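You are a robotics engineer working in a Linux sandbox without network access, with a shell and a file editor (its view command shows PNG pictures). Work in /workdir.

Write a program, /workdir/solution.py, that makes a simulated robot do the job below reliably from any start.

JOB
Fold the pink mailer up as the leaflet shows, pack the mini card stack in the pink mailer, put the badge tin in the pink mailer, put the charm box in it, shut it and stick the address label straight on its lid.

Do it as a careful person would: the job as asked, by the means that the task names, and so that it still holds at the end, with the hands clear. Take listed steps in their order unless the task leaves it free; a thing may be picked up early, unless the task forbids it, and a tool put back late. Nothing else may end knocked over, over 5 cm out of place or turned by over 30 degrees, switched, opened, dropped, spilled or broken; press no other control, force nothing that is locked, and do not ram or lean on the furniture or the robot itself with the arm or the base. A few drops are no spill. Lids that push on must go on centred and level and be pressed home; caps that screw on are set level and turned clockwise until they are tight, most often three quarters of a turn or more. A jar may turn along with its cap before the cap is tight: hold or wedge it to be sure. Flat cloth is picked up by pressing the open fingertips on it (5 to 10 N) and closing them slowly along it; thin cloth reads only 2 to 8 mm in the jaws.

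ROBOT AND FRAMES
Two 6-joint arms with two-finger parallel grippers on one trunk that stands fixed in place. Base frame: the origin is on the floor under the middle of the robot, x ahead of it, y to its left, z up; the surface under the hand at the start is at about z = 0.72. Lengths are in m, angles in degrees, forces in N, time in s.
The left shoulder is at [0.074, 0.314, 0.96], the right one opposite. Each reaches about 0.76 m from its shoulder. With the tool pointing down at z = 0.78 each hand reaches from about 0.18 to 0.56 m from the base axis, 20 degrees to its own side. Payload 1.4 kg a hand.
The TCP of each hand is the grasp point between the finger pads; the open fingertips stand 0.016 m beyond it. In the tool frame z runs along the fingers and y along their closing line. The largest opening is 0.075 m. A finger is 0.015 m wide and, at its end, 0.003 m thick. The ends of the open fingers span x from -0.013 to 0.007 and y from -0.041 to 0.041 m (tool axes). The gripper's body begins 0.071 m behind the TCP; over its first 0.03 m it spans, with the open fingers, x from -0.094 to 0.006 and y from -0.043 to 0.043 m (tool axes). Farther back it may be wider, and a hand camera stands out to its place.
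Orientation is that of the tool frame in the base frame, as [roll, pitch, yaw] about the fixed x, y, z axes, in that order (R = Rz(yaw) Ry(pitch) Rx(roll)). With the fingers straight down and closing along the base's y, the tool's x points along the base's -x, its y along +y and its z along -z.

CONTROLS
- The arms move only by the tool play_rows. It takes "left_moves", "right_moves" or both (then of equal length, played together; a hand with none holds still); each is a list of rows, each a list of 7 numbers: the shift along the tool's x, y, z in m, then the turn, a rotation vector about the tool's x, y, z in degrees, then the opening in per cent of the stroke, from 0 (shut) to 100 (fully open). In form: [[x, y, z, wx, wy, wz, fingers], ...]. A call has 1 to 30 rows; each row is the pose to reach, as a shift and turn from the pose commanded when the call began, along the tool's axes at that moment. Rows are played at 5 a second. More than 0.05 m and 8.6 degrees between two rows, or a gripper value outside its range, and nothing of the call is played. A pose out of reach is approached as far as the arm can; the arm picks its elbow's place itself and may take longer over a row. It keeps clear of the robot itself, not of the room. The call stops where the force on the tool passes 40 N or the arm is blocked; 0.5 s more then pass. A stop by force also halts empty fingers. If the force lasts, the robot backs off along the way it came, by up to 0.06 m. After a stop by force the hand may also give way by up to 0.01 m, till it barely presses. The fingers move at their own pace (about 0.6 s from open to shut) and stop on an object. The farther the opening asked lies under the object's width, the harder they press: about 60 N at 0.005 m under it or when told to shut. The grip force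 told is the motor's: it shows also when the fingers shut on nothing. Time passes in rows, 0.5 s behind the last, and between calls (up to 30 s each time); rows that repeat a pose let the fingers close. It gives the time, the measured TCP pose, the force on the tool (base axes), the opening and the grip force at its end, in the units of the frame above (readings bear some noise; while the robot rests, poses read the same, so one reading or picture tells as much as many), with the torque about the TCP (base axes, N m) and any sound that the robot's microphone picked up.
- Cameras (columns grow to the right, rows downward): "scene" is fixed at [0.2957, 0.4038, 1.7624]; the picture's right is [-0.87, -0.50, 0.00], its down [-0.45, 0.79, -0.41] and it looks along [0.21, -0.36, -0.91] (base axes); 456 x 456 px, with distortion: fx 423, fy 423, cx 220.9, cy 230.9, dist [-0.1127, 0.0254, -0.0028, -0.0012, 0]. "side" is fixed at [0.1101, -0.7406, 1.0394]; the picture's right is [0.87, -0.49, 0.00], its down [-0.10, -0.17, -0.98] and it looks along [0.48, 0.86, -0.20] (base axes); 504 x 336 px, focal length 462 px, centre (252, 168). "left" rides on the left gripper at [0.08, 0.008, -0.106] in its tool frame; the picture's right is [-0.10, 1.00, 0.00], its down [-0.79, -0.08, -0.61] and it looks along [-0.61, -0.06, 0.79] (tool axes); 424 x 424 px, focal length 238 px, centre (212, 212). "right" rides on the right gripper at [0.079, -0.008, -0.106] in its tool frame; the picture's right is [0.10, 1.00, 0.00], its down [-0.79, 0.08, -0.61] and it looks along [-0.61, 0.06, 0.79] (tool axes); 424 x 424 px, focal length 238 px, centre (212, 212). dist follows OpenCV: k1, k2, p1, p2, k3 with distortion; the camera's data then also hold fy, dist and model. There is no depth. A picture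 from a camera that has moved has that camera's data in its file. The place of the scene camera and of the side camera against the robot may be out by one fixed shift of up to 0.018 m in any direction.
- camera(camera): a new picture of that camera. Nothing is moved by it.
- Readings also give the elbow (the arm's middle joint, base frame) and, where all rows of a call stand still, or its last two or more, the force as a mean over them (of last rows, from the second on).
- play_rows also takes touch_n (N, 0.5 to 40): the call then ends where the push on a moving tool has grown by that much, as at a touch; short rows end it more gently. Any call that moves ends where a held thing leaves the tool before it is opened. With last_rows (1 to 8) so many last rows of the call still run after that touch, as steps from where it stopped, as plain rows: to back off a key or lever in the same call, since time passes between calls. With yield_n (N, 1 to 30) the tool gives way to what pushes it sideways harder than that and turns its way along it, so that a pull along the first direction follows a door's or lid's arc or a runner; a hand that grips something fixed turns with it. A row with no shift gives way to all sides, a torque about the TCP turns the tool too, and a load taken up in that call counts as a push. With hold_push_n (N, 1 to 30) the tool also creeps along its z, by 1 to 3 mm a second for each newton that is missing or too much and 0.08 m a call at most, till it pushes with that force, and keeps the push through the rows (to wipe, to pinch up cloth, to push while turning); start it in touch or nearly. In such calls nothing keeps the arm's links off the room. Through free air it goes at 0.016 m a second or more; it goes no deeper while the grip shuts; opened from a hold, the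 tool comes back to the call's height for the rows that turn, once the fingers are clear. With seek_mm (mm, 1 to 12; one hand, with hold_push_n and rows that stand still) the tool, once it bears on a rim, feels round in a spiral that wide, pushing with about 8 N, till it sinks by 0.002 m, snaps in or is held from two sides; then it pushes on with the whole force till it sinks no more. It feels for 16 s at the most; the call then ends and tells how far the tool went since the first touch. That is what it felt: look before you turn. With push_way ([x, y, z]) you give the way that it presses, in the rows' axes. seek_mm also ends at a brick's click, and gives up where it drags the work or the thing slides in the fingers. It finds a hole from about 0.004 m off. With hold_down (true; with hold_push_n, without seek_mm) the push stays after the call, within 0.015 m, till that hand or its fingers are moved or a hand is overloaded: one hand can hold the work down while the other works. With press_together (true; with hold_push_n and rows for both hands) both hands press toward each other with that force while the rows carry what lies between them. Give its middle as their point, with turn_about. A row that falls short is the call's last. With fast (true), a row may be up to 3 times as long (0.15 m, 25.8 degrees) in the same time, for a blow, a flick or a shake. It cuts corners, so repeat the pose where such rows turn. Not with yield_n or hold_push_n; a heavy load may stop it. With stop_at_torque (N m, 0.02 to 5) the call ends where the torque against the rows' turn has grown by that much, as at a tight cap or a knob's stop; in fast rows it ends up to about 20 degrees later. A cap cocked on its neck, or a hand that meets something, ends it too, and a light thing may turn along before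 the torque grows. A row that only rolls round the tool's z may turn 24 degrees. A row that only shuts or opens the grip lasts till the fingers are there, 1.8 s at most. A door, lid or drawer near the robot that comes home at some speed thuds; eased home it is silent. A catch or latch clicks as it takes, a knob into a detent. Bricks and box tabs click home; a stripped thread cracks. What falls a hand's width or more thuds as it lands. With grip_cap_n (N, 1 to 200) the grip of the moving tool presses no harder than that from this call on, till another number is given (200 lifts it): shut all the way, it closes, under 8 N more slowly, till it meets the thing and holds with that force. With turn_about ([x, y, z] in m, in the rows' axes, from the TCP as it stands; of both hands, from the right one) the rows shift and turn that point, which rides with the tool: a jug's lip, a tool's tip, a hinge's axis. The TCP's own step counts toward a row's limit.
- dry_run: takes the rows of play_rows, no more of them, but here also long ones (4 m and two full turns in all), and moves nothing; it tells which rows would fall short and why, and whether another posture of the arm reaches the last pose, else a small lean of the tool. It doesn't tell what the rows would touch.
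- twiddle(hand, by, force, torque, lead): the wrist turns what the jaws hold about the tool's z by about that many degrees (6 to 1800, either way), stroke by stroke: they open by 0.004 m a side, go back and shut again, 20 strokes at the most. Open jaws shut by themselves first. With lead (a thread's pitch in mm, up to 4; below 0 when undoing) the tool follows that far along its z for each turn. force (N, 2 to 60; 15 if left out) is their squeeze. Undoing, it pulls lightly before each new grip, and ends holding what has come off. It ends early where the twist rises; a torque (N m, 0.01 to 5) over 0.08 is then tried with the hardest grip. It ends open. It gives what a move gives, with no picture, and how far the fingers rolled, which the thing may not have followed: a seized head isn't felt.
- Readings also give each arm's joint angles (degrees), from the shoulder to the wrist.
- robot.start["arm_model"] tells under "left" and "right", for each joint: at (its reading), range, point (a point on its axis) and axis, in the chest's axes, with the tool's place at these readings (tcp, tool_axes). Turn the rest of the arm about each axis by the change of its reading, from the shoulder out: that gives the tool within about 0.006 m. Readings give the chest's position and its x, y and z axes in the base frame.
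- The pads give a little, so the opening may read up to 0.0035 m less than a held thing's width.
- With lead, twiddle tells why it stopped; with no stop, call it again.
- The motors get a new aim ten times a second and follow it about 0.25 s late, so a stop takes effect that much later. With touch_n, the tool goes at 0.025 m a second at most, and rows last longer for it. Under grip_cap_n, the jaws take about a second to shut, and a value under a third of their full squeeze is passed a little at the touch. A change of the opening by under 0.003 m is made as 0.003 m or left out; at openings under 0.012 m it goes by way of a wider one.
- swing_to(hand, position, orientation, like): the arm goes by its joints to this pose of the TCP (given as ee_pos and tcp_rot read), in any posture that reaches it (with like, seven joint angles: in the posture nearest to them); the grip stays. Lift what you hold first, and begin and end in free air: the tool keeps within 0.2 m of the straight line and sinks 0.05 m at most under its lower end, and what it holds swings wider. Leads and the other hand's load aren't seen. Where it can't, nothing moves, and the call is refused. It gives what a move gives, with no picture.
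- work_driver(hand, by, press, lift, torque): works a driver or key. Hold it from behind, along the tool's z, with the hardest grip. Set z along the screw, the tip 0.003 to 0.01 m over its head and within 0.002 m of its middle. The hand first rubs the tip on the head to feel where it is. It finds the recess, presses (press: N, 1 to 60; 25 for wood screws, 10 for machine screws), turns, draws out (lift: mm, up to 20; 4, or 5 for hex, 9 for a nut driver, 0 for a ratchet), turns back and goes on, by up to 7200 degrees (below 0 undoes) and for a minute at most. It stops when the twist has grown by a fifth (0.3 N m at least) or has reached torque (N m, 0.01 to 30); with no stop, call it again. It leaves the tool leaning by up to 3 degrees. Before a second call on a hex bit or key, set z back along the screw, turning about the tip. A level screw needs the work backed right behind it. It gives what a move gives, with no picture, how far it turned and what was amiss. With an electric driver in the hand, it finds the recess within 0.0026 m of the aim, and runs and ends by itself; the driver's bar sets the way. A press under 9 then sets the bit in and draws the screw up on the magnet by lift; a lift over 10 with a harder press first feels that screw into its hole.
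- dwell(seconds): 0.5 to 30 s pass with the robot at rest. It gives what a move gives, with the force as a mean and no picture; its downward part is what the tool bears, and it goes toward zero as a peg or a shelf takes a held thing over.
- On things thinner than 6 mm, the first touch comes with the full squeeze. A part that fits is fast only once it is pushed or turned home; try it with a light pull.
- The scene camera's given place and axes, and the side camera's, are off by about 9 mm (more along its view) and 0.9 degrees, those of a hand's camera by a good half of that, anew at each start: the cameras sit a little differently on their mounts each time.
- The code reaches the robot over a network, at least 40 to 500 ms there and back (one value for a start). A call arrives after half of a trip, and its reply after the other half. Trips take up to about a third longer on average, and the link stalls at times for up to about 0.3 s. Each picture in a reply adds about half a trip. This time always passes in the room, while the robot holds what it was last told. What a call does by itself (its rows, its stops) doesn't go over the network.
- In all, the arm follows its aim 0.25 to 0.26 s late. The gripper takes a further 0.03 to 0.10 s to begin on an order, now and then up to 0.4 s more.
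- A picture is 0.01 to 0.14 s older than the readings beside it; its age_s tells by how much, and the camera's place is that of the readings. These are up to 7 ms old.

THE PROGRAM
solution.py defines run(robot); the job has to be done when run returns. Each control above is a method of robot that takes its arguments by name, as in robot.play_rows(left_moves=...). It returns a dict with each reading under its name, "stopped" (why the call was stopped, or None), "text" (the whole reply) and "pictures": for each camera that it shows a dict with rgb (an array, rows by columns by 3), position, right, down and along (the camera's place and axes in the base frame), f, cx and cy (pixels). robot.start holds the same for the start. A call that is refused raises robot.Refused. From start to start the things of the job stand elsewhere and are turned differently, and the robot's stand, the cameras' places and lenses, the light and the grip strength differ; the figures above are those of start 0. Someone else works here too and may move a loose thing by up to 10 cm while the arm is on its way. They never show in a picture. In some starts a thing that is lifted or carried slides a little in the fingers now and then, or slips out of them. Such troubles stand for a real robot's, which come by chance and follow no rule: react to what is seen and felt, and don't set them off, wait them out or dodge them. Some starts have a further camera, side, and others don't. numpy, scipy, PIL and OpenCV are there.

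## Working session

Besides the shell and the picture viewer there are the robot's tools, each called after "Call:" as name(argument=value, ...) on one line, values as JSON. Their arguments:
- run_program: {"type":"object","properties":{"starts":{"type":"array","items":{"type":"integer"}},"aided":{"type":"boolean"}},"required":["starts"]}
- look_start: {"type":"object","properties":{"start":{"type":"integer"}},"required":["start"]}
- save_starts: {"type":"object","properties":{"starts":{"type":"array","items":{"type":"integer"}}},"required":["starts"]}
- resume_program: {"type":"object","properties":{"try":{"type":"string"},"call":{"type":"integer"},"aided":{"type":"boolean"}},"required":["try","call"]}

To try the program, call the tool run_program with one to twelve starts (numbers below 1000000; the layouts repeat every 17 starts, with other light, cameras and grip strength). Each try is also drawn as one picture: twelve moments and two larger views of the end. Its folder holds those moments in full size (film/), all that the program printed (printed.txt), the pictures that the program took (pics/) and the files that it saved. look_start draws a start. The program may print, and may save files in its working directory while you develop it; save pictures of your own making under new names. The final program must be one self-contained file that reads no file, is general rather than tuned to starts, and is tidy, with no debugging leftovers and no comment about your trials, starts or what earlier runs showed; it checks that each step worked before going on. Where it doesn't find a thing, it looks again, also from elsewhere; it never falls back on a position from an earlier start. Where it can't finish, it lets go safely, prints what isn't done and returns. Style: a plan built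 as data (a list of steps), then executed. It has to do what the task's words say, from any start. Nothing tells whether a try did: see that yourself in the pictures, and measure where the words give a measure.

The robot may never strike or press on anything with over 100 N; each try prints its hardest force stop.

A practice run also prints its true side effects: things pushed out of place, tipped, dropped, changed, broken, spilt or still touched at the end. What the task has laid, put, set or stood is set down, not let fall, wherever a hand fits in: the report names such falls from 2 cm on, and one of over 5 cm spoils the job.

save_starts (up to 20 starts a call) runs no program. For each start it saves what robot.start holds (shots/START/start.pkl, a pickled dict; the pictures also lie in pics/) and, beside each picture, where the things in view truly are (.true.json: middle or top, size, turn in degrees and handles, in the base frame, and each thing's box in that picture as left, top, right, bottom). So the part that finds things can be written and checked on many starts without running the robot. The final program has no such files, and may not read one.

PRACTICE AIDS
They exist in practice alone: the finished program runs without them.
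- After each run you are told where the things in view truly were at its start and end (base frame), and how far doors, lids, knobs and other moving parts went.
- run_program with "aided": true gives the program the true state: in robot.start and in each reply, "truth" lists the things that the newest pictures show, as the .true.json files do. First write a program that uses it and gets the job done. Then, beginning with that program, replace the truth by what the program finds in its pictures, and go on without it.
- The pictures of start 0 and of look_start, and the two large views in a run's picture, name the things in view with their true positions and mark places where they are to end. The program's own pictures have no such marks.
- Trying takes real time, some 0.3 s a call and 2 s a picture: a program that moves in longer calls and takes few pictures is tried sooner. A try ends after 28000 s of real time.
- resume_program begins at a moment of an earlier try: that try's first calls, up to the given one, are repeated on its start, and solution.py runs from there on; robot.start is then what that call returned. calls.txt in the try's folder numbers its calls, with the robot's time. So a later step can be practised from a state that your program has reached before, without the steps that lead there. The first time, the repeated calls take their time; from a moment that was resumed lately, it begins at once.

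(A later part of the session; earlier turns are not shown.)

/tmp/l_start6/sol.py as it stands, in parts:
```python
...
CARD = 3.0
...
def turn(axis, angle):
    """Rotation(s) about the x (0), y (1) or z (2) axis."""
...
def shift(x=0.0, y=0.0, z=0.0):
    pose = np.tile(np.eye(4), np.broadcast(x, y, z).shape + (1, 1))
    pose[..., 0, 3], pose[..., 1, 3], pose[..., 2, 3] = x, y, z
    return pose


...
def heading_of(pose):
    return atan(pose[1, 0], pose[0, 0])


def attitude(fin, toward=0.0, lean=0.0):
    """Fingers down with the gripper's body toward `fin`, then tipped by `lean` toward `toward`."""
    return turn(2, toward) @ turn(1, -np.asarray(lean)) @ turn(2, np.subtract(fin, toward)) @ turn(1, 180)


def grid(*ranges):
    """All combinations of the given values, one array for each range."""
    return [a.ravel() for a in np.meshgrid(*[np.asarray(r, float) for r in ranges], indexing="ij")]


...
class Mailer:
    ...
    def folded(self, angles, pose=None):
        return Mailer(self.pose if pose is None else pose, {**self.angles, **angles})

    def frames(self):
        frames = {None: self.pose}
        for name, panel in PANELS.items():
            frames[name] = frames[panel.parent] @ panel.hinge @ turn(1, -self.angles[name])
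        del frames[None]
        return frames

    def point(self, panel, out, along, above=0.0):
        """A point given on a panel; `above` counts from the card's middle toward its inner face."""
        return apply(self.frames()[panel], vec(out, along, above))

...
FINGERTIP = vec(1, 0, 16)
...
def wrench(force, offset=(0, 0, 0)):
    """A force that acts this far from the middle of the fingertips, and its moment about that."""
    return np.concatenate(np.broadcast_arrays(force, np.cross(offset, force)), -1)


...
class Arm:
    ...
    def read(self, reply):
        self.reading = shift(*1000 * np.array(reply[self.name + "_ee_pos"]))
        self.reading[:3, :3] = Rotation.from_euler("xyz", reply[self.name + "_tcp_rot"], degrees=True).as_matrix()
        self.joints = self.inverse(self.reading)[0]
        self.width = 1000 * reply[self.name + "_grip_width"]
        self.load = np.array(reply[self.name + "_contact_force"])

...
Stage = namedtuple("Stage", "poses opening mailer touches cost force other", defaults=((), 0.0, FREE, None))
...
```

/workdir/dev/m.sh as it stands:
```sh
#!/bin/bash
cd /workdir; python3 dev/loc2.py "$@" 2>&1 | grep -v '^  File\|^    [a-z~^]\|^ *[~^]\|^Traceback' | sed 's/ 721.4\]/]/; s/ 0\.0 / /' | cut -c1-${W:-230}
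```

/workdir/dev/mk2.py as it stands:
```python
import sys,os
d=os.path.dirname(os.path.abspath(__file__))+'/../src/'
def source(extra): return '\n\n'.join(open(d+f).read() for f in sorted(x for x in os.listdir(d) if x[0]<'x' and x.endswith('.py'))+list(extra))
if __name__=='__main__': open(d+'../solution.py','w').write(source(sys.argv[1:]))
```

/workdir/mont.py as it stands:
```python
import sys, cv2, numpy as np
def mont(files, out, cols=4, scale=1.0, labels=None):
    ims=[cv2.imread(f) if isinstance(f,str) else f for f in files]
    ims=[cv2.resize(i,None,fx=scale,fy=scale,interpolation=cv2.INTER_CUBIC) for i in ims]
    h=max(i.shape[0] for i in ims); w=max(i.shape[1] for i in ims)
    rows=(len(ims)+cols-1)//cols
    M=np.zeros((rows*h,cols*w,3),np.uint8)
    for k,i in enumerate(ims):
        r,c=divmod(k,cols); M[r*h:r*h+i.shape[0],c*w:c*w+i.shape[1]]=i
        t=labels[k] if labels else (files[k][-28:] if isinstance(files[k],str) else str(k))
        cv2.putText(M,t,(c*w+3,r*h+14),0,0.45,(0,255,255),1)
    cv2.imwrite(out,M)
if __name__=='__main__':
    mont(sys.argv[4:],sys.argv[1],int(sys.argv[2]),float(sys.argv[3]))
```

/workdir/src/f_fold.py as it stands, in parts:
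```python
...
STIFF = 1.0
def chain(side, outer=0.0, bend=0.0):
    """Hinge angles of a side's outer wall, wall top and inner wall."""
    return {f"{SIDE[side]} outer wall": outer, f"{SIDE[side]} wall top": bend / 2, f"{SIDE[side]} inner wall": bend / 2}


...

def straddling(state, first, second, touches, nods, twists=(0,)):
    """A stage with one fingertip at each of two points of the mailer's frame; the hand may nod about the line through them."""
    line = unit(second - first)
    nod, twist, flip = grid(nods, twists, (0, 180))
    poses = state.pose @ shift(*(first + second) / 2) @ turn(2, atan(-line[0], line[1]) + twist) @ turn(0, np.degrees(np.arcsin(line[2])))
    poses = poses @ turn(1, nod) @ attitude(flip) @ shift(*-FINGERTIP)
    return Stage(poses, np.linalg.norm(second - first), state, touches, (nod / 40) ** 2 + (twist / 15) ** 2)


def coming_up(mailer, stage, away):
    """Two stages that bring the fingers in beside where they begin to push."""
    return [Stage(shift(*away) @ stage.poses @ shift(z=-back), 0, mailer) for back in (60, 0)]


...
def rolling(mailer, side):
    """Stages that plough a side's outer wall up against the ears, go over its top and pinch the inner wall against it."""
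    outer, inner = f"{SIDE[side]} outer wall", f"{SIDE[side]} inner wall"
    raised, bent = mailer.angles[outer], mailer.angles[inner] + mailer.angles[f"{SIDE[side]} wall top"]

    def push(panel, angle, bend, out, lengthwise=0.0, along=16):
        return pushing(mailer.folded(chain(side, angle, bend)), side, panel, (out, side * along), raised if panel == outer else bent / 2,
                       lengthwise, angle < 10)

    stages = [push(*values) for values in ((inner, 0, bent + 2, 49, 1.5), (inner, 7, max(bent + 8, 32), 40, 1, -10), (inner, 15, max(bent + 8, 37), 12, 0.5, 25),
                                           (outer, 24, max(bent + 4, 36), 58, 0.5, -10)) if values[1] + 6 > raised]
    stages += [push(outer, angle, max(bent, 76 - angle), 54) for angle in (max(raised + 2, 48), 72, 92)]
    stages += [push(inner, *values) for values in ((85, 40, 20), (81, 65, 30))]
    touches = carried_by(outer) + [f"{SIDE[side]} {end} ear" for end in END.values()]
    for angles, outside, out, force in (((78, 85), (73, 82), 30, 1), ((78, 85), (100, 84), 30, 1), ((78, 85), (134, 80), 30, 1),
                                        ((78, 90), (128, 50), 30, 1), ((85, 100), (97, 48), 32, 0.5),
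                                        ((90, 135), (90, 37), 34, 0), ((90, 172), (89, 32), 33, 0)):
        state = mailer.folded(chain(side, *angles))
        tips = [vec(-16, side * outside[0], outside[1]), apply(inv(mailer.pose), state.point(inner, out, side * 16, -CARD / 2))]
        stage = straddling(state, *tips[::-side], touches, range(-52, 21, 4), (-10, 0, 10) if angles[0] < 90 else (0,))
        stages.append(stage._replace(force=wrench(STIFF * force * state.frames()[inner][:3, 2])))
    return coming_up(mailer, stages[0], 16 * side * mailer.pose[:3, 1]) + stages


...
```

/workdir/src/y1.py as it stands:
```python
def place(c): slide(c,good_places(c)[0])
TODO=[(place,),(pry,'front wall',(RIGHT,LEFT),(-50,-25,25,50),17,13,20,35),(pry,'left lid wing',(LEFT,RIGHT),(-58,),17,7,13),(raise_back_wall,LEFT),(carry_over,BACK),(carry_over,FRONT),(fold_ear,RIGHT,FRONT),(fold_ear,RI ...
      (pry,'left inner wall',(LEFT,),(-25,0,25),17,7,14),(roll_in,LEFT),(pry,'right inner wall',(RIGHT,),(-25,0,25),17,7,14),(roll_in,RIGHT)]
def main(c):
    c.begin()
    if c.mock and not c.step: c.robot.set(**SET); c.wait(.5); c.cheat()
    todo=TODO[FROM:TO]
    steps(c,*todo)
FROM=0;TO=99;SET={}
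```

```bash
cd /workdir && python3 - <<'E'
s=open('src/f_fold.py').read()
a=s.index('def straddling('); b=s.index('def coming_up(')
s=s[:a]+'''def straddling(state, point, toward, lean, opening, touches, nods):
    """A stage with the leading fingertip at a point and the other one behind it; the hand may nod about the line through them."""
    nod, flip = grid(nods, (90, -90))
    poses = shift(*point) @ turn(2, heading_of(state.pose) + toward) @ turn(1, -lean) @ shift(-opening / 2) @ turn(0, nod) @ attitude(flip)
    return Stage(poses @ shift(*-FINGERTIP), opening, state, touches, (nod / 40) ** 2)


'''+s[b:]
a=s.index('    for angles, outside, out, force in'); b=s.index("    return coming_up(mailer, stages[0], 16 * side")
s=s[:a]+'''    for angles, out, lean, opening, force in (((78, 85), 30, 5, 0, 1), ((78, 85), 30, -2, 30, 1), ((78, 85), 30, 2, 63, 1), ((78, 90), 30, 25, 66, 1),
                                              ((85, 100), 32, 27, 43, 0.5), ((90, 135), 33, 5, 34, 0), ((90, 172), 33, 0, 14, 0)):
        state = mailer.folded(chain(side, *angles))
        stage = straddling(state, state.point(inner, out, side * 16, -CARD / 2), -side * 90, lean, opening, touches, range(-52, 53, 4))
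        stages.append(stage._replace(force=wrench(STIFF * force * state.frames()[inner][:3, 2])))
'''+s[b:]
open('src/f_fold.py','w').write(s)
E
cat > dev/roll.sh <<'E'
#!/bin/bash
# roll.sh mu walls [more]
cd /workdir; W=260 dev/m.sh 6 x_dev.py y1.py film=3 "G={'FROM':10,'TO':12,'SET':dict(fw=$2,bw=$2,llw=10,lfe=85,lbe=85,rfe=85,rbe=85),'VERBOSE':2,'STEP':0,'HARD':999}" "pose=(.393,-.044,15)" mu_table=.9 mu_finger=$1 "${@:3}" 2>&1 | sed -n '/>> roll/,$p' | sed 's/ F\[.*\] w/ w/; s/lag.*fw=/fw=/; s/llw.*rbe=[0-9]*//; s/ l=[-0-9.]*//' | head -${N:-34}
E
chmod +x dev/roll.sh; dev/roll.sh .6 76 "log=(73,78,1)" | sed '4,11d'
```

```text
>> roll_in 1
   thread left 0.6s room 6 effort 55 {'table': (-2, 1), 'mailer': (-3, 5)} -20/-90/70 -20/-82/60 -20/-80/48 -20/-67/36 0/-60/24 1/-13/21 -0/4/24 0/-5/20 2/-72/26 3/-65/29 1/-13/21 0/-0/20
   thread right 0.9s room 45 effort 14 {'mailer': (-6, 0)} 40/45/36
#35 t60 roll tip[-15.  109.7  51.1] err[ 1.   0.  -0.2] w-0.0 fw=76 bw=75 lfe=85 lbe=85 low=72 lwt=0.5 liw=24 
#36 t61 roll tip[-15.1  92.7  55.1] err[ 0.9  2.  -0.5] w-0.1 fw=76 bw=75 lfe=92 lbe=91 low=91 liw=24 
#37 t63 roll tip[-15.8  84.   87.7] err[ 0.2  1.6 -1.1] w-0.0 fw=76 bw=75 lfe=87 lbe=87 low=84 lwt=15 liw=32 
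#38 t64 roll tip[-16.3  72.6  88.4] err[-0.3  0.7 -0.7] w-0.0 fw=76 bw=75 lfe=87 lbe=87 low=82 lwt=27 liw=38 
#39 t66 roll tip[-16.7  69.7  79.7] err[-0.7  0.2  0.3] w-0.0 fw=76 bw=75 lfe=86 lbe=86 low=79 lwt=42 liw=46 
#40 t67 roll tip[-16.7  83.9  80.3] err[-0.7 -0.6  0.4] w30.0 fw=76 bw=75 lfe=86 lbe=86 low=74 lwt=46 liw=48 
#41 t68 roll tip[-16.5 100.3  78.6] err[-0.5 -0.7  0.4] w63.0 fw=76 bw=75 lfe=86 lbe=86 low=70 lwt=47 liw=50 
#42 t70 roll tip[-16.3  98.7  63. ] err[-0.3  0.3  0.2] w66.0 fw=76 bw=75 lfe=86 lbe=86 low=70 lwt=49 liw=50 
#43 t71 roll tip[-15.8  77.   59.7] err[0.2 1.  1.5] w43.1 fw=76 bw=75 lfe=87 lbe=87 low=83 lwt=49 liw=52 
#44 t72 roll tip[-14.8  73.8  48. ] err[ 1.2 -0.5  4.6] w34.1 fw=76 bw=75 lfe=90 lbe=90 low=89 lwt=63 liw=68 
  t73.0 [388. -40. 721.] 13 fw=76 bw=75 lfe=89 lbe=89 low=89 lwt=63 liw=103  table:base=23 table:row=8 base:rf-1_0=24 low:lfe=2 lwt:lfe=20 lfe:liw=17 lwt:lbe=131 lbe:liw=78 low:lf1_0=16 liw:lf-1_0=16
#45 t74 roll tip[-14.8  82.3  46.1] err[ 1.2  0.1 13.6] w15.2 fw=76 bw=75 lfe=91 lbe=92 low=90 lwt=61 liw=104 
  t74.0 [388. -40. 721.] 13 fw=76 bw=75 lfe=92 lbe=92 low=90 lwt=60 liw=107  table:base=24 table:row=8 base:rf-1_0=24 lwt:lfe=30 lfe:liw=22 lwt:lbe=167 lbe:liw=109 low:lf1_0=26 liw:lf-1_0=22
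  t75.0 [388. -40. 721.] 13 fw=76 bw=75 lfe=92 lbe=92 low=90 lwt=58 liw=110  table:base=25 table:row=8 base:rf-1_0=24 lwt:lfe=38 lfe:liw=24 lwt:lbe=196 lbe:liw=118 low:lf1_0=28 liw:lf-1_0=24
#46 t76 pinch tip[-14.8  82.8  46.1] err[ 1.2  0.6 13.5] w13.6 fw=76 bw=75 lfe=92 lbe=92 low=90 lwt=58 liw=111 
  t76.0 [388. -40. 721.] 13 fw=76 bw=75 lfe=89 lbe=89 low=88 lwt=63 liw=89  table:base=18 table:row=7 base:rf-1_0=24 lbe:liw=1
#47 t77 open tip[-13.7  78.3  38.1] err[ 2.3 -3.9  5.6] w26.1 fw=76 bw=75 lfe=89 lbe=89 low=88 lwt=63 liw=90 
  t77.0 [388. -40. 721.] 13 fw=76 bw=75 lfe=89 lbe=89 low=88 lwt=63 liw=90  table:base=19 table:row=7 base:rf-1_0=24 lwt:lbe=3 lbe:liw=2 low:lf1_0=1 liw:lf-1_0=2
  t78.0 [388. -40. 721.] 13 fw=76 bw=75 lfe=86 lbe=86 low=59 lwt=39 liw=60  table:base=17 table:row=7 base:rf-1_0=24
#49 t81 done | [387.9 -39.6] 12.9 fw=76 bw=75 lfe=86 lbe=86 low=58 lwt=38 liw=60 
near {'d': 0.026, 'who': ('left_rail', 'right_rail'), 'call': 47} hits []
```

```bash
cd /workdir && W=200 dev/m.sh 6 x_dev.py y1.py film=30 "G={'FROM':4,'TO':14,'SET':dict(fw=22,bw=67,llw=10),'VERBOSE':0,'STEP':1}" "pose=(.393,-.044,10)" mu_table=.9 mu_finger=.6 2>&1 | grep -v "NO WAY" | head -40; python3 dev/mk2.py x_dev.py y1.py; grep -n "^STEP\|^FROM\|^RESCUE\|^STIFF" solution.py
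```

```text
>> carry_over 1
#26 t52 done | [373.8 -50.6] 15.4 fw=21 bw=82 l=-0.9 llw=10
>> carry_over -1
#51 t104 done | [390.1 -44.2] 19.7 fw=83 bw=81 l=-0.6 lfe=-11 llw=10 rfe=-11
>> fold_ear -1 -1
#70 t141 done | [390.1 -44.2] 19.7 fw=82 bw=82 lfe=-11 llw=10 rfe=83
>> fold_ear -1 1
#89 t179 done | [390.2 -44.2] 19.7 fw=83 bw=82 l=-0.5 lfe=-11 llw=10 rfe=82 rbe=86
>> fold_ear 1 -1
#108 t214 done | [390.2 -44.2] 19.7 fw=82 bw=82 lfe=86 llw=10 rfe=82 rbe=85
>> fold_ear 1 1
#127 t251 done | [390.3 -44.2] 19.7 fw=83 bw=81 l=-0.7 lfe=85 lbe=84 llw=10 rfe=82 rbe=85
>> pry left inner wall
   level [-0. -0.]
   level [-0. -0.]
   level [-0.  -0.1]
   level [-0.1 -0.1]
#149 t284 done | [390.4 -49.1] 20.1 fw=83 bw=82 lfe=85 lbe=84 liw=24 llw=10 rfe=82 rbe=85
>> roll_in 1
   slide 63 [-41.1 -15.6  15.1]
   slide 4 [-3.  -1.1  0.9]
   SOUND #173 a click
#176 t342 done | [427.2 -31.4] 5.9 fw=84 bw=84 l=-0.6 lfe=90 lbe=90 low=90 lwt=85 liw=91 llw=10 rfe=82 rbe=85
>> pry right inner wall
   level [-0.1 -0.2]
   level [-0.  -0.2]
   level [-0.  -0.2]
   level [-0.  -0.2]
#198 t375 done | [427.  -27.2] 4.8 fw=84 bw=84 lfe=89 lbe=89 low=90 lwt=88 liw=90 llw=10 rfe=82 rbe=85 riw=24
>> roll_in -1
   slide 60 [ 55.3 -22.1  -0.2]
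   slide 2 [ 2.1 -0.4  0.2]
   SOUND #222 a click
#225 t436 done | [372.2 -10.2] 5.2 fw=84 bw=84 lfe=89 lbe=89 low=89 lwt=89 liw=90 llw=10 rfe=90 rbe=90 row=90 rwt=87 riw=90
near {'d': 0.008, 'who': ('left_rail', 'beam'), 'call': 94} hits [('lrail', 'left_inner_wall'), ('rf1_1', 'right_inner_wall'), ('rrail', 'right_inner_wall')]
1098:STIFF = 1.0
1552:STEP = 1
1758:RESCUE=1; VERBOSE=1; TEXT=0; CALIBRATE=0
1774:FROM=0;TO=99;SET={}
```

Call:
resume_program(try="043_start6", call=175, aided=true)

```text
start 6: the program ran to its end; ended at 490 s after 98 calls; force stops 0; side effects: none; picture: runs/044_start6/film.png
truly, at the start (base frame, m): pink mailer middle [0.379, 0.035, 0.721], turned -98.0 degrees; mini card stack middle [0.535, 0.41, 0.734], turned 20.0 degrees; pink mailer inside top [0.383, 0.034, 0.723], turned -98.0 degrees; badge tin middle [0.579, 0.329, 0.734], turned 6.0 degrees; charm box middle [0.576, 0.234, 0.734], turned 11.0 degrees; address label middle [0.458, -0.385, 0.795], turned -66.0 degrees; pink mailer right front ear middle [0.284, -0.061, 0.721], turned to -0.0 degrees (shut 90.0, open 0.0); pink mailer front wall middle [0.297, 0.046, 0.721], turned to 0.0 degrees (shut 90.0, open 0.0); pink mailer right outer wall middle [0.363, -0.084, 0.721], turned to -0.0 degrees (shut 90.0, open 0.0); pink mailer right wall top middle [0.358, -0.118, 0.721], turned to -0.0 degrees (shut 90.0, open 0.0); pink mailer right inner wall middle [0.354, -0.152, 0.721], turned to -0.0 degrees (shut 90.0, open 0.0); pink mailer right back ear middle [0.445, -0.082, 0.721], turned to 0.0 degrees (shut 90.0, open 0.0); pink mailer back wall middle [0.461, 0.024, 0.721], turned to -0.0 degrees (shut 90.0, open 0.0); pink mailer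 left front ear middle [0.312, 0.152, 0.721], turned to -0.0 degrees (shut 90.0, open 0.0); pink mailer left outer wall middle [0.395, 0.154, 0.721], turned to -0.0 degrees (shut 90.0, open 0.0); pink mailer right lid wing middle [0.528, -0.086, 0.721], turned to 0.0 degrees (shut 90.0, open 0.0)
truly, at the end (base frame, m): pink mailer middle [0.402, -0.019, 0.722], turned -31.0 degrees; mini card stack middle [0.535, 0.41, 0.734], turned 20.0 degrees; pink mailer inside top [0.404, -0.015, 0.723], turned -31.0 degrees; badge tin middle [0.579, 0.329, 0.734], turned 6.0 degrees; charm box middle [0.576, 0.234, 0.734], turned 11.0 degrees; address label middle [0.458, -0.385, 0.795], turned -66.0 degrees; pink mailer front wall middle [0.361, -0.086, 0.737], turned to 28.8 degrees (shut 90.0, open 0.0); pink mailer right front ear middle [0.454, -0.141, 0.736], turned to 1.0 degrees (shut 90.0, open 0.0); pink mailer left front ear middle [0.27, -0.029, 0.736], turned to 0.0 degrees (shut 90.0, open 0.0); pink mailer right outer wall middle [0.505, -0.081, 0.722], turned to -0.0 degrees (shut 90.0, open 0.0); pink mailer right wall top middle [0.534, -0.099, 0.722], turned to 0.8 degrees (shut 90.0, open 0.0); pink mailer left outer wall middle [0.299, 0.044, 0.722], turned to 0.4 degrees (shut 90.0, open 0.0); label feeder middle [0.498, -0.367, 0.757], turned -66.0 degrees; pink mailer back wall middle [0.436, 0.038, 0.75], turned to 62.6 degrees (shut 90.0, open 0.0); pink mailer right inner wall middle [0.563, -0.117, 0.722], turned to 0.0 degrees (shut 90.0, open 0.0); pink mailer right back ear middle [0.528, -0.019, 0.748], turned to -1.3 degrees (shut 90.0, open 0.0)
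truly, parts that move: pink mailer right front ear turns from 90 (shut) to 0 (open) degrees: -0 at the start, -0 to 1.2 on the way, 1 at the end; pink mailer front wall turns from 90 (shut) to 0 (open) degrees: 0 at the start, 0 to 57.3 on the way, 28.8 at the end; pink mailer right outer wall turns from 90 (shut) to 0 (open) degrees: -0 at the start, -0 to 3 on the way, -0 at the end; pink mailer right wall top turns from 90 (shut) to 0 (open) degrees: -0 at the start, -0.1 to 1 on the way, 0.8 at the end; pink mailer right inner wall turns from 90 (shut) to 0 (open) degrees: -0 at the start, -0 to 0.1 on the way, 0 at the end; pink mailer right back ear turns from 90 (shut) to 0 (open) degrees: 0 at the start, -3.4 to 0 on the way, -1.3 at the end; pink mailer back wall turns from 90 (shut) to 0 (open) degrees: -0 at the start, -0.1 to 119.6 on the way, 62.6 at the end; pink mailer left front ear turns from 90 (shut) to 0 (open) degrees: -0 at the start, -0 to -0 on the way, 0 at the end
```

Call:
resume_program(try="043_start15", call=168, aided=true)

```text
start 15: the program ran to its end; ended at 408 s after 97 calls; force stops 0; side effects: none; picture: runs/045_start15/film.png
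truly, at the start (base frame, m): pink mailer middle [0.407, -0.016, 0.721], turned -105.0 degrees; mini card stack middle [0.285, 0.364, 0.734], turned 99.0 degrees; pink mailer inside top [0.411, -0.017, 0.723], turned -105.0 degrees; badge tin middle [0.373, 0.392, 0.734], turned 85.0 degrees; charm box middle [0.466, 0.37, 0.734], turned 90.0 degrees; address label middle [0.425, -0.42, 0.795], turned -100.0 degrees; label feeder middle [0.468, -0.427, 0.757], turned -100.0 degrees; gift project board middle [0.376, 0.362, 0.723], turned 95.0 degrees; pink mailer left front ear middle [0.356, 0.109, 0.721], turned to -0.0 degrees (shut 90.0, open 0.0); pink mailer left inner wall middle [0.456, 0.166, 0.721], turned to -0.0 degrees (shut 90.0, open 0.0); pink mailer right inner wall middle [0.358, -0.198, 0.721], turned to -0.0 degrees (shut 90.0, open 0.0); pink mailer left wall top middle [0.447, 0.133, 0.721], turned to -0.0 degrees (shut 90.0, open 0.0); pink mailer left outer wall middle [0.438, 0.1, 0.721], turned to -0.0 degrees (shut 90.0, open 0.0); pink mailer right wall top middle [0.367, -0.166, 0.721], turned to -0.0 degrees (shut 90.0, open 0.0); pink mailer front wall middle [0.327, 0.005, 0.721], turned to 0.0 degrees (shut 90.0, open 0.0); pink mailer right outer wall middle [0.376, -0.132, 0.721], turned to -0.0 degrees (shut 90.0, open 0.0)
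truly, at the end (base frame, m): pink mailer middle [0.396, -0.031, 0.722], turned -37.0 degrees; mini card stack middle [0.285, 0.364, 0.734], turned 99.0 degrees; pink mailer inside top [0.399, -0.027, 0.723], turned -37.0 degrees; badge tin middle [0.373, 0.392, 0.734], turned 85.0 degrees; charm box middle [0.466, 0.37, 0.734], turned 90.0 degrees; address label middle [0.425, -0.42, 0.795], turned -100.0 degrees; pink mailer front wall middle [0.349, -0.093, 0.738], turned to 31.1 degrees (shut 90.0, open 0.0); pink mailer right front ear middle [0.436, -0.157, 0.737], turned to 0.8 degrees (shut 90.0, open 0.0); pink mailer left front ear middle [0.264, -0.028, 0.737], turned to 0.2 degrees (shut 90.0, open 0.0); pink mailer right outer wall middle [0.492, -0.103, 0.722], turned to -0.0 degrees (shut 90.0, open 0.0); pink mailer right wall top middle [0.52, -0.124, 0.722], turned to 0.3 degrees (shut 90.0, open 0.0); pink mailer left outer wall middle [0.3, 0.042, 0.722], turned to 0.5 degrees (shut 90.0, open 0.0); pink mailer back wall middle [0.436, 0.022, 0.75], turned to 63.3 degrees (shut 90.0, open 0.0); pink mailer right inner wall middle [0.547, -0.144, 0.722], turned to 0.1 degrees (shut 90.0, open 0.0); pink mailer right back ear middle [0.522, -0.043, 0.748], turned to -1.3 degrees (shut 90.0, open 0.0); pink mailer left wall top middle [0.273, 0.063, 0.722], turned to -0.1 degrees (shut 90.0, open 0.0)
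truly, parts that move: pink mailer left front ear turns from 90 (shut) to 0 (open) degrees: -0 at the start, -0 to 0.2 on the way, 0.2 at the end; pink mailer left inner wall turns from 90 (shut) to 0 (open) degrees: -0 at the start, -0 to 0.1 on the way, 0 at the end; pink mailer right inner wall turns from 90 (shut) to 0 (open) degrees: -0 at the start, -0 to 0.1 on the way, 0.1 at the end; pink mailer left wall top turns from 90 (shut) to 0 (open) degrees: -0 at the start, -0.1 to -0 on the way, -0.1 at the end; pink mailer left outer wall turns from 90 (shut) to 0 (open) degrees: -0 at the start, -0 to 0.9 on the way, 0.5 at the end; pink mailer right wall top turns from 90 (shut) to 0 (open) degrees: -0 at the start, -0.1 to 0.3 on the way, 0.3 at the end; pink mailer front wall turns from 90 (shut) to 0 (open) degrees: 0 at the start, 0 to 60.3 on the way, 31.1 at the end; pink mailer right outer wall turns from 90 (shut) to 0 (open) degrees: -0 at the start, -0 to 3.3 on the way, -0 at the end
```

```bash
cd /workdir; ls -la --time-style=full-iso runs/044_start6/out.txt runs/045_start15/out.txt runs/044_start6/solution.py runs/045_start15/solution.py 2>/dev/null | cut -c30-; grep -v "thread\|NO WAY" runs/044_start6/out.txt | cut -c1-215 | head -70
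```

```text
4 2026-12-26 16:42:11.753058971 +0000 runs/044_start6/out.txt
3 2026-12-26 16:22:21.233443190 +0000 runs/044_start6/solution.py
4 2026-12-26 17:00:12.425104552 +0000 runs/045_start15/out.txt
3 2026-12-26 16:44:45.834406583 +0000 runs/045_start15/solution.py
resumed /workdir/runs/043_start6/ck_0175.pkl raise_back_wall 1
>> carry_over 1
   look #179 57 0.95 d[ 0.7 -1.6 -0.6  0.4  0.1 -0.7] moved[ 0.5  1.2 -0.3] ±1.3 bw=67±2(66)
   look #184 103 0.90 d[ 2.3 -1.   1.4 -0.5  0.2 -0.8] moved[ 1.6  0.6 -0.1] ±1.0 fw=22±2(22)
#186 t368 in tip[92.5 68.9 44.9] err[ 0.7  0.7 -0.1] F[ 2.2 -0.3  0.2] w0.0 lag [8. 1.] | [393. -44. 721.] 15.0 0 rfe=1.2 fw=22 row=0.8 rwt=0.9 rbe=-1.4 bw=66 llw=10 l=1.1
#188 t370 F0.6 tip[74.6 69.7 40. ] err[-1.1  1.4 -5. ] F[ 4.8 -0.9 -2.3] w0.0 lag [9. 1.] | [393. -44. 721.] 15.0 0 rfe=1.2 fw=22 row=0.7 rwt=0.9 rbe=-1.4 bw=68 llw=10 l=0.9
#190 t372 F1.3 tip[60.  69.4 44.9] err[-0.6  1.2 -4.4] F[-0.7  0.5 -0.4] w0.0 lag [9. 1.] | [393. -44. 721.] 15.0 0 rfe=1.2 fw=22 row=0.7 rwt=0.9 rbe=-1.4 bw=84 llw=10 l=0.9
#192 t374 F2.6 tip[44.4 69.5 44.3] err[-0.7  1.2 -4.3] F[ 5.5 -1.8 -1.6] w0.0 lag [10.  1.] | [392. -43. 721.] 16.0 0 rfe=1.2 fw=22 row=0.6 rwt=0.9 rbe=-1.4 bw=102 llw=10 l=0.9
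#194 t376 F4.0 tip[29.7 68.9 39.4] err[-1.   0.6 -3.6] F[ 4.6 -0.6  0. ] w0.0 lag [12.  2.] | [391. -43. 721.] 16.0 0 rfe=1.2 fw=22 row=0.6 rwt=0.9 rbe=-1.4 bw=120 llw=10 l~=0.9
#197 t383 alone tip[23.4 68.9 37.6] err[-7.2  0.6 -5.4] F[ 1.5 -1.2 -1.3] w0.0 lag [6. 1.] | [364. -44. 721.] 33.0 0 rfe~=1.2 fw~=22 rwt~=0.9 rbe=-1.4 bw=70 llw=10
#199 t385 F4.4 tip[11.9 73.7 27.4] err[-12.7   5.4 -12. ] F[-0.2 -0.7 -0.2] w0.0 lag [2. 1.] | [360. -47. 721.] 35.0 0 rfe~=1.2 fw~=22 rwt~=0.9 rbe=-1.4 bw=69 llw=10
#201 t386 F4.9 tip[ 8.4 73.8 22.4] err[-10.8   5.5 -12.5] F[ 3.4 -0.6 -1.1] w0.0 lag [1. 0.] | [359. -48. 721.] 35.0 0 rfe~=1.2 fw~=22 rwt~=0.9 rbe=-1.4 bw=69 llw=10
#203 t388 F5.2 tip[ 4.9 74.8 17.2] err[ -9.6   6.5 -12.4] F[0.8 0.9 3.6] w0.0 lag [7. 1.] | [359. -48. 721.] 36.0 0 rfe~=1.2 fw=22 rwt~=0.9 rbe=-1.4 bw=68 llw=10
#206 t400 F3.8 tip[ 9.1 75.2 22.3] err[-10.1   6.9 -12.6] F[-2.   0.1 -1.5] w0.0 lag [9. 1.] | [359. -48. 721.] 36.0 0 rfe~=1.2 fw~=22 rwt~=0.9 rbe=-1.4 bw=68 llw=10
#208 t402 F3.2 tip[16.  75.2 27.6] err[ -8.6   6.9 -11.8] F[-2.7  0.5 -1.5] w0.0 lag [7. 1.] | [359. -48. 721.] 36.0 0 rfe~=1.2 fw~=22 rwt~=0.9 rbe=-1.4 bw=67 llw=10
#210 t403 F2.5 tip[23.8 74.1 33.6] err[-6.9  5.8 -9.4] F[-2.5  1.1  0.5] w0.0 lag [1. 1.] | [359. -48. 721.] 36.0 0 rfe~=1.2 fw~=22 rwt~=0.9 rbe=-1.4 bw=67 llw=10
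#212 t405 F1.1 tip[41.3 70.8 44.4] err[-3.7  2.5 -4.2] F[-4.7  0.8  1.3] w0.0 lag [1. 1.] | [359. -48. 721.] 36.0 0 rfe~=1.2 fw~=22 rwt~=0.9 rbe=-1.4 bw=67 llw=10
#214 t407 F0.2 tip[59.  70.3 48.1] err[-1.6  2.1 -1.2] F[-2.4  0.7  0.7] w0.0 lag [2. 1.] | [359. -48. 721.] 36.0 0 rfe~=1.2 fw~=22 rwt~=0.9 rbe=-1.4 bw=67 llw=10
#216 t408 F0.0 tip[75.3 69.8 45.6] err[-0.4  1.5  0.6] F[-0.9 -0.2  0.6] w0.0 lag [3. 0.] | [359. -48. 721.] 36.0 0 rfe~=1.2 fw~=22 rwt~=0.9 rbe=-1.4 bw=67 llw=10
#218 t410 F0.0 tip[91.9 70.  44.1] err[ 0.1  1.8 -0.9] F[-6.7  2.1  1.8] w0.0 lag [2. 0.] | [359. -48. 721.] 36.0 0 rfe~=1.2 fw~=22 rwt~=0.9 rbe=-1.4 bw=67 llw=10
#220 t412 F0.0 tip[111.6 109.7  83.1] err[-2.6  2.8 -1.9] F[ 1.7 -0.  -1.3] w0.0 lag [10.  2.] | [359. -48. 721.] 36.0 0 rfe~=1.2 fw~=22 rwt~=0.9 rbe=-1.4 bw=67 llw=10
   look #222 272 0.93 d[-0.6  0.4  1.4 -0.3  0.3 -0.4] moved[-36.9   5.5  21.4] ±0.8 bw=66±0(67)
#222 t415 done | [359. -48. 721.] 36.0 0 rfe~=1.2 fw~=22 rwt~=0.9 rbe=-1.4 bw=67 llw=10
CHECKPOINT #223 t417 carry_over 1
>> carry_over -1
   look #226 136 0.85 d[ 1.2  0.1 -0.6 -0.2  0.3 -0.1] moved[ 1.8 -0.2  0.3] ±0.8 
   look #230 66 0.96 d[-0.2  0.8  0.5  0.2  0.  -0.2] moved[-1.4  0.6 -0. ] ±2.6 fw=22±2(22) bw=67±3(67)
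#232 t438 in tip[-128.5  -53.3    6. ] err[-3.   2.5 -1.4] F[-0.8 -0.   2.4] w0.0 lag [2. 0.] | [359. -48. 721.] 36.0 0 rfe=1.1 fw=22 rwt~=0.9 rbe~=-1.4 bw=67 llw=10
#234 t440 F2.0 tip[-108.7  -58.1    6.6] err[ 0.8 -2.3 -0.8] F[-3.2 -0.5  3.3] w0.0 lag [6. 1.] | [359. -48. 721.] 36.0 0 rfe=1.1 fw=22 rwt~=0.9 rbe~=-1.4 bw=66 llw=10
#236 t442 F2.2 tip[-101.1  -58.7   18.7] err[-1.8 -2.8 -4.6] F[ 0.1 -1.3 -1.6] w0.0 lag [5. 2.] | [360. -48. 722.] 36.0 0 rfe=1.1 fw=32 rwt~=0.9 rbe~=-1.4 bw=66 llw=10
#238 t444 F2.3 tip[-88.2 -61.3  31.3] err[ 0.9 -5.4 -4.3] F[-2.1 -0.9 -4. ] w0.0 lag [13.  2.] | [363. -48. 723.] 38.0 1 rfe=1.1 fw=42 rwt~=0.9 rbe~=-1.4 bw=66 low=1.6 llw=10
#240 t445 F2.2 tip[-74.6 -65.   39.5] err[ 1.7 -9.1 -5.3] F[-3.1 -3.  -3.9] w0.0 lag [14.  3.] | [367. -47. 724.] 40.0 2 rfe=1.1 fw=50 rwt~=0.9 rbe~=-1.4 bw=66 low=2.5 llw=10
#242 t447 F2.6 tip[-64.3 -67.1  42.9] err[  0.7 -11.2  -5.7] F[-3.7 -3.5 -2.7] w0.0 lag [16.  3.] | [370. -46. 724.] 42.0 1 rfe=1.1 fw=57 rwt~=0.9 rbe~=-1.4 bw=66 low=2.3 llw=10
#244 t449 F3.1 tip[-53.5 -64.1  41.9] err[-0.3 -8.2 -7.5] F[-2.5 -1.5 -0.2] w0.0 lag [10.  2.] | [380. -44. 722.] 48.0 0 rfe=1.1 fw=56 rwt~=0.9 rbe~=-1.4 bw=64 low=0.9 llw=10
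#246 t451 F3.8 tip[-44.1 -63.   38.1] err[-2.4 -7.1 -9.3] F[-3.9 -1.7  1.6] w0.0 lag [11.  2.] | [386. -41. 722.] 51.0 0 rfe=1.1 fw=55 rwt~=0.9 rbe~=-1.4 bw=64 low=0.7 llw=10
#248 t452 F4.5 tip[-37.  -62.5  30.6] err[ -6.   -6.6 -12.2] F[-5.8 -1.6  2. ] w0.0 lag [10.  1.] | [389. -40. 722.] 53.0 0 rfe=1.1 fw=52 rwt~=0.9 rbe~=-1.4 bw=64 low=0.6 llw=10
#251 t461 alone tip[-32.2 -61.6  31.6] err[ -1.1  -5.7 -11.2] F[-1.1  1.3  1.1] w0.0 lag [5. 1.] | [396. -31. 729.] 58.0 9 rfe=1.1 fw=29 rwt=0.8 rbe=-1.3 bw=63 low=0.6 llw~=10
#253 t462 F4.7 tip[-28.4 -59.9  27.9] err[ -3.1  -4.  -11.5] F[-2.   0.8  3.4] w0.0 lag [4. 0.] | [399. -27. 728.] 58.0 7 rfe=1.1 fw=29 rwt=0.8 rbe=-1.3 bw=62 low=0.6 llw~=10
#255 t464 F5.0 tip[-25.1 -59.   22.1] err[ -4.9  -3.1 -13.1] F[-1.8  1.2  2.4] w0.0 lag [3. 0.] | [401. -23. 726.] 59.0 5 rfe=1.1 fw=29 rwt=0.8 rbe=-1.3 bw=62 low=0.6 llw~=10
#257 t466 F5.2 tip[-23.9 -56.3  16.7] err[ -8.   -0.4 -13.9] F[-2.4  0.9  2.1] w0.0 lag [4. 0.] | [402. -19. 724.] 59.0 3 rfe=1.1 fw=29 rwt=0.8 rbe=-1.3 bw=62 low=0.6 llw~=10
#260 t478 F3.9 tip[-25.1 -57.4  23.2] err[ -5.   -1.5 -12. ] F[ 1.7 -1.3 -3.1] w0.0 lag [6. 1.] | [402. -19. 725.] 59.0 4 rfe=1.1 fw=29 rwt=0.8 rbe=-1.3 bw=62 low=0.6 llw~=10
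#262 t480 F3.4 tip[-26.8 -56.9  32. ] err[-1.5 -1.  -7.4] F[ 1.  -0.4 -1. ] w0.0 lag [5. 1.] | [402. -18. 727.] 59.0 6 rfe=1.1 fw=29 rwt=0.8 rbe=-1.3 bw=62 low=0.6 llw~=10
#264 t481 F2.9 tip[-31.5 -57.5  37.8] err[-0.4 -1.6 -5. ] F[ 2.4 -1.  -3. ] w0.0 lag [4. 1.] | [402. -18. 726.] 59.0 5 rfe=1.1 fw=29 rwt=0.8 rbe=-1.3 bw=62 low=0.6 llw~=10
#266 t482 F1.8 tip[-39.3 -58.2  45.9] err[ 2.3 -2.3 -1.5] F[ 1.4 -0.1 -1.9] w0.0 lag [4. 1.] | [402. -19. 722.] 59.0 0 rfe=1.0 fw=29 rwt=0.8 rbe=-1.3 bw=63 llw~=10
#268 t484 F0.8 tip[-52.  -57.3  48.7] err[ 1.2 -1.4 -0.7] F[ 2.8 -0.8 -2.6] w0.0 lag [5. 0.] | [402. -19. 722.] 59.0 0 rfe=1.0 fw=29 rwt=0.8 rbe=-1.3 bw=63 llw~=10
#270 t486 F0.0 tip[-65.1 -55.3  47.8] err[-0.1  0.6 -0.7] F[ 1.9 -0.5 -1.3] w0.0 lag [4. 1.] | [402. -19. 722.] 59.0 0 rfe=1.0 fw=29 rwt=0.8 rbe=-1.3 bw=63 llw~=10
   look #272 285 0.93 d[-0.   0.3  0.5  0.2 -0.  -0.6] moved[51.9 -2.2 22.5] ±0.9 fw=26±3(29) bw=62±0(63)
#272 t488 done | [402. -19. 722.] 59.0 0 rfe=1.0 fw=29 rwt=0.8 rbe=-1.3 bw=63 llw~=10
CHECKPOINT #273 t490 carry_over -1
>> fold_ear -1 -1
                 ~~~~^^^^^^^^^^
  File "solution.py", line 1585, in fold_ear
    work = begin(cell, arranged(cell, lambda side: plan_work(cell, side, turning_in(cell.mailer, side, end, top), 2, spots, 22), [side]))
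                       ~~~~~~~~^^^^^^^^^^^^^^^^^^^^^^^^^^^^^^^^^^^^^^^^^^^^^^^^^^^^^^^^^^^^^^^^^^^^^^^^^^^^^^^^^^^^^^^^^^^^^^^^^^^^^^^^^
  File "solution.py", line 1364, in arranged
    raise Trouble("the arms cannot get at the work")
<run_path>.Trouble: the arms cannot get at the work
```

```bash
cd /workdir && ls runs/044_start6/pics | wc -l; ls runs/044_start6/pics | head -8 | tr '\n' ' '; tail -3 runs/044_start6/calls.txt | cut -c1-200; ls -la --time-style=+%T runs/044_start6/look_*.jpg runs/044_start6/ck_* runs/045_start15/ck_* runs/045_start15/look_*.jpg| awk '{print $6,$7}'; grep "F[0-9]\|alone\|done" runs/045_start15/out.txt | sed 's/ w0.0//; s/rfe[^ ]* //; s/rwt[^ ]* //; s/rbe[^ ]* //; s/llw[^ ]*//' | cut -c1-170 | sed -n '1,7p;17,26p'
```

```text
84
215_right.json 215_right.png 220_left.json 220_left.png 222_left.json 222_left.png 224_scene.json 224_scene.png 271 488.0 s play_rows
272 488.4 s camera
273 490.0 s dwell
16:38:43 runs/044_start6/ck_0223.pkl
16:42:07 runs/044_start6/ck_0273.pkl
16:35:30 runs/044_start6/look_0179.jpg
16:35:57 runs/044_start6/look_0184.jpg
16:38:39 runs/044_start6/look_0222.jpg
16:39:08 runs/044_start6/look_0226.jpg
16:39:32 runs/044_start6/look_0230.jpg
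16:42:05 runs/044_start6/look_0272.jpg
16:57:47 runs/045_start15/ck_0216.pkl
17:00:08 runs/045_start15/ck_0265.pkl
16:55:38 runs/045_start15/look_0172.jpg
16:56:00 runs/045_start15/look_0177.jpg
16:57:46 runs/045_start15/look_0215.jpg
16:58:06 runs/045_start15/look_0220.jpg
16:58:23 runs/045_start15/look_0224.jpg
17:00:06 runs/045_start15/look_0264.jpg
#181 t312 F0.6 tip[74.7 70.2 40.2] err[-1.2  2.1 -4.9] F[ 5.2  0.  -2.2] lag [9. 1.] | [389. -55. 721.] 9.0 0 fw=27 row=0.6 bw=67 l=0.9 
#183 t313 F1.3 tip[61.8 70.  43.5] err[ 0.9  1.9 -5.7] F[ 6.8 -0.7 -3.4] lag [11.  1.] | [389. -55. 721.] 9.0 0 fw=27 row=0.6 bw=84 l=0.9 
#185 t314 F2.6 tip[46.4 69.3 42.7] err[ 1.1  1.2 -5.8] F[ 6.2 -1.2 -1.6] lag [11.  2.] | [388. -55. 721.] 9.0 0 fw=27 row=0.6 bw=103 l=0.9 
#187 t315 F4.0 tip[32.  68.1 37.4] err[ 1.1 -0.  -5.6] F[5.1 0.2 0.4] lag [13.  2.] | [388. -55. 721.] 9.0 0 fw=27 row=0.6 bw=122 l~=0.9 
#190 t322 alone tip[24.4 68.  35.9] err[-6.5 -0.2 -7.1] F[ 3.  -0.8  0.1] lag [6. 1.] | [361. -56. 721.] 26.0 0 fw~=27 bw=70 
#192 t323 F4.4 tip[13.1 71.4 27.1] err[-11.7   3.3 -12.3] F[ 1.8 -0.6 -1.6] lag [1. 1.] | [357. -59. 721.] 28.0 0 fw~=27 bw=70 
#194 t324 F4.9 tip[ 7.2 73.4 19.9] err[-12.2   5.2 -15. ] F[ 2.5 -0.6 -0.3] lag [3. 1.] | [356. -60. 721.] 29.0 0 fw=27 bw=69 
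#215 t347 done | [356. -60. 721.] 30.0 0 fw~=27 bw=67 
#228 t370 F2.0 tip[-107.9  -56.6   11.1] err[-0.4 -0.6 -1. ] F[-2.9 -0.6  2.4] lag [6. 1.] | [356. -60. 721.] 30.0 0 fw=27 bw=67 
#230 t371 F2.2 tip[-98.6 -56.4  24.2] err[-3.4 -0.4 -4.6] F[-1.4 -1.4  1.7] lag [7. 2.] | [356. -60. 721.] 30.0 0 fw=38 bw=67 
#232 t372 F2.2 tip[-83.7 -58.7  35.8] err[-1.3 -2.7 -5.5] F[-1.6 -0.8 -3.4] lag [16.  3.] | [359. -60. 722.] 31.0 0 low=0.7 fw=51 bw=67 
#234 t374 F2.5 tip[-70.4 -62.3  41.8] err[-1.5 -6.3 -5.8] F[-3.5 -1.2 -2.8] lag [17.  3.] | [362. -60. 722.] 33.0 1 low=0.9 fw=60 bw=67 
#236 t375 F3.0 tip[-57.6 -59.8  41.3] err[-1.8 -3.8 -8.3] F[-3.6 -1.6  1.2] lag [12.  2.] | [372. -58. 721.] 39.0 0 low=0.6 fw=60 bw=66 
#238 t376 F3.7 tip[-48.6 -59.1  36.9] err[ -5.9  -3.1 -10.9] F[-3.2  0.5 -1. ] lag [14.  3.] | [377. -56. 721.] 42.0 0 low=0.6 fw=59 bw=66 
#240 t377 F4.5 tip[-39.7 -58.1  29. ] err[ -8.9  -2.1 -13.9] F[-4.   0.1  1.4] lag [13.  2.] | [379. -55. 721.] 43.0 0 low=0.5 fw=59 bw=65 
#243 t384 alone tip[-32.  -61.2  31.4] err[ -1.2  -5.2 -11.4] F[-1.6 -0.8  1.3] lag [5. 1.] | [389. -42. 729.] 51.0 8 low=0.7 fw=31 bw=64 
#245 t385 F4.7 tip[-26.7 -60.3  28.6] err[ -1.6  -4.3 -10.8] F[-2.9 -0.3  1.9] lag [3. 1.] | [392. -38. 728.] 52.0 7 low=0.6 fw=31 bw=63 
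```

```bash
cd /workdir && grep "thread" runs/044_start6/out.txt | head -12 | cut -c1-200; python3 mont.py v/a.png 3 1.1 runs/044_start6/pics/194_scene.png runs/044_start6/pics/19[67]_scene.png runs/044_start6/pics/240_scene.png runs/044_start6/pics/248_scene.png 2>&1 | tail -1; ls runs/044_start6/pics | grep png | tr '\n' ' ' | cut -c1-900
```

```text
   thread left 0.6s room 24 effort 6 {'mailer': (-1, 3)} 20/-120/48
   thread right 0.9s room 31 effort 3 {} -80/45/36
   thread right 1.0s room 30 effort 18 {'mailer': (-2, 2)} -80/45/36 -80/40/48
   thread left 0.8s room 48 effort 4 {} -120/-90/24

215_right.png 220_left.png 222_left.png 224_scene.png 226_scene.png 228_scene.png 230_scene.png 233_scene.png 235_scene.png 237_scene.png 239_scene.png 242_scene.png 244_scene.png 246_scene.png 248_scene.png 250_scene.png 252_scene.png 254_scene.png 256_scene.png 258_scene.png 262_left.png 266_right.png 269_right.png 271_scene.png 273_scene.png 275_scene.png 277_scene.png 279_scene.png 281_scene.png 283_scene.png 285_scene.png 288_scene.png 290_scene.png 292_scene.png 294_scene.png 297_scene.png 299_scene.png 301_scene.png 303_scene.png 305_scene.png 307_scene.png 309_scene.png 
```

```bash
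cd /workdir && cd runs/044_start6/pics && python3 ../../../mont.py /workdir/v/a.png 2 1.4 230_scene.png 233_scene.png 277_scene.png 283_scene.png; sed -n '176,196p' ../calls.txt | tr '\n' ';'
```

```text
176 352.6 s play_rows;177 354.4 s play_rows;178 355.7 s dwell;179 356.1 s camera;180 359.4 s play_rows;181 362.8 s play_rows;182 364.1 s dwell;183 365.4 s dwell;184 365.8 s camera;185 368.4 s play_rows;186 368.8 s camera;187 370.2 s play_rows;188 370.5 s camera;189 372.1 s play_rows;190 372.4 s camera;191 373.8 s play_rows;192 374.1 s camera;193 375.5 s play_rows;194 375.9 s camera;195 378.6 s play_rows;196 383.1 s play_rows;
```

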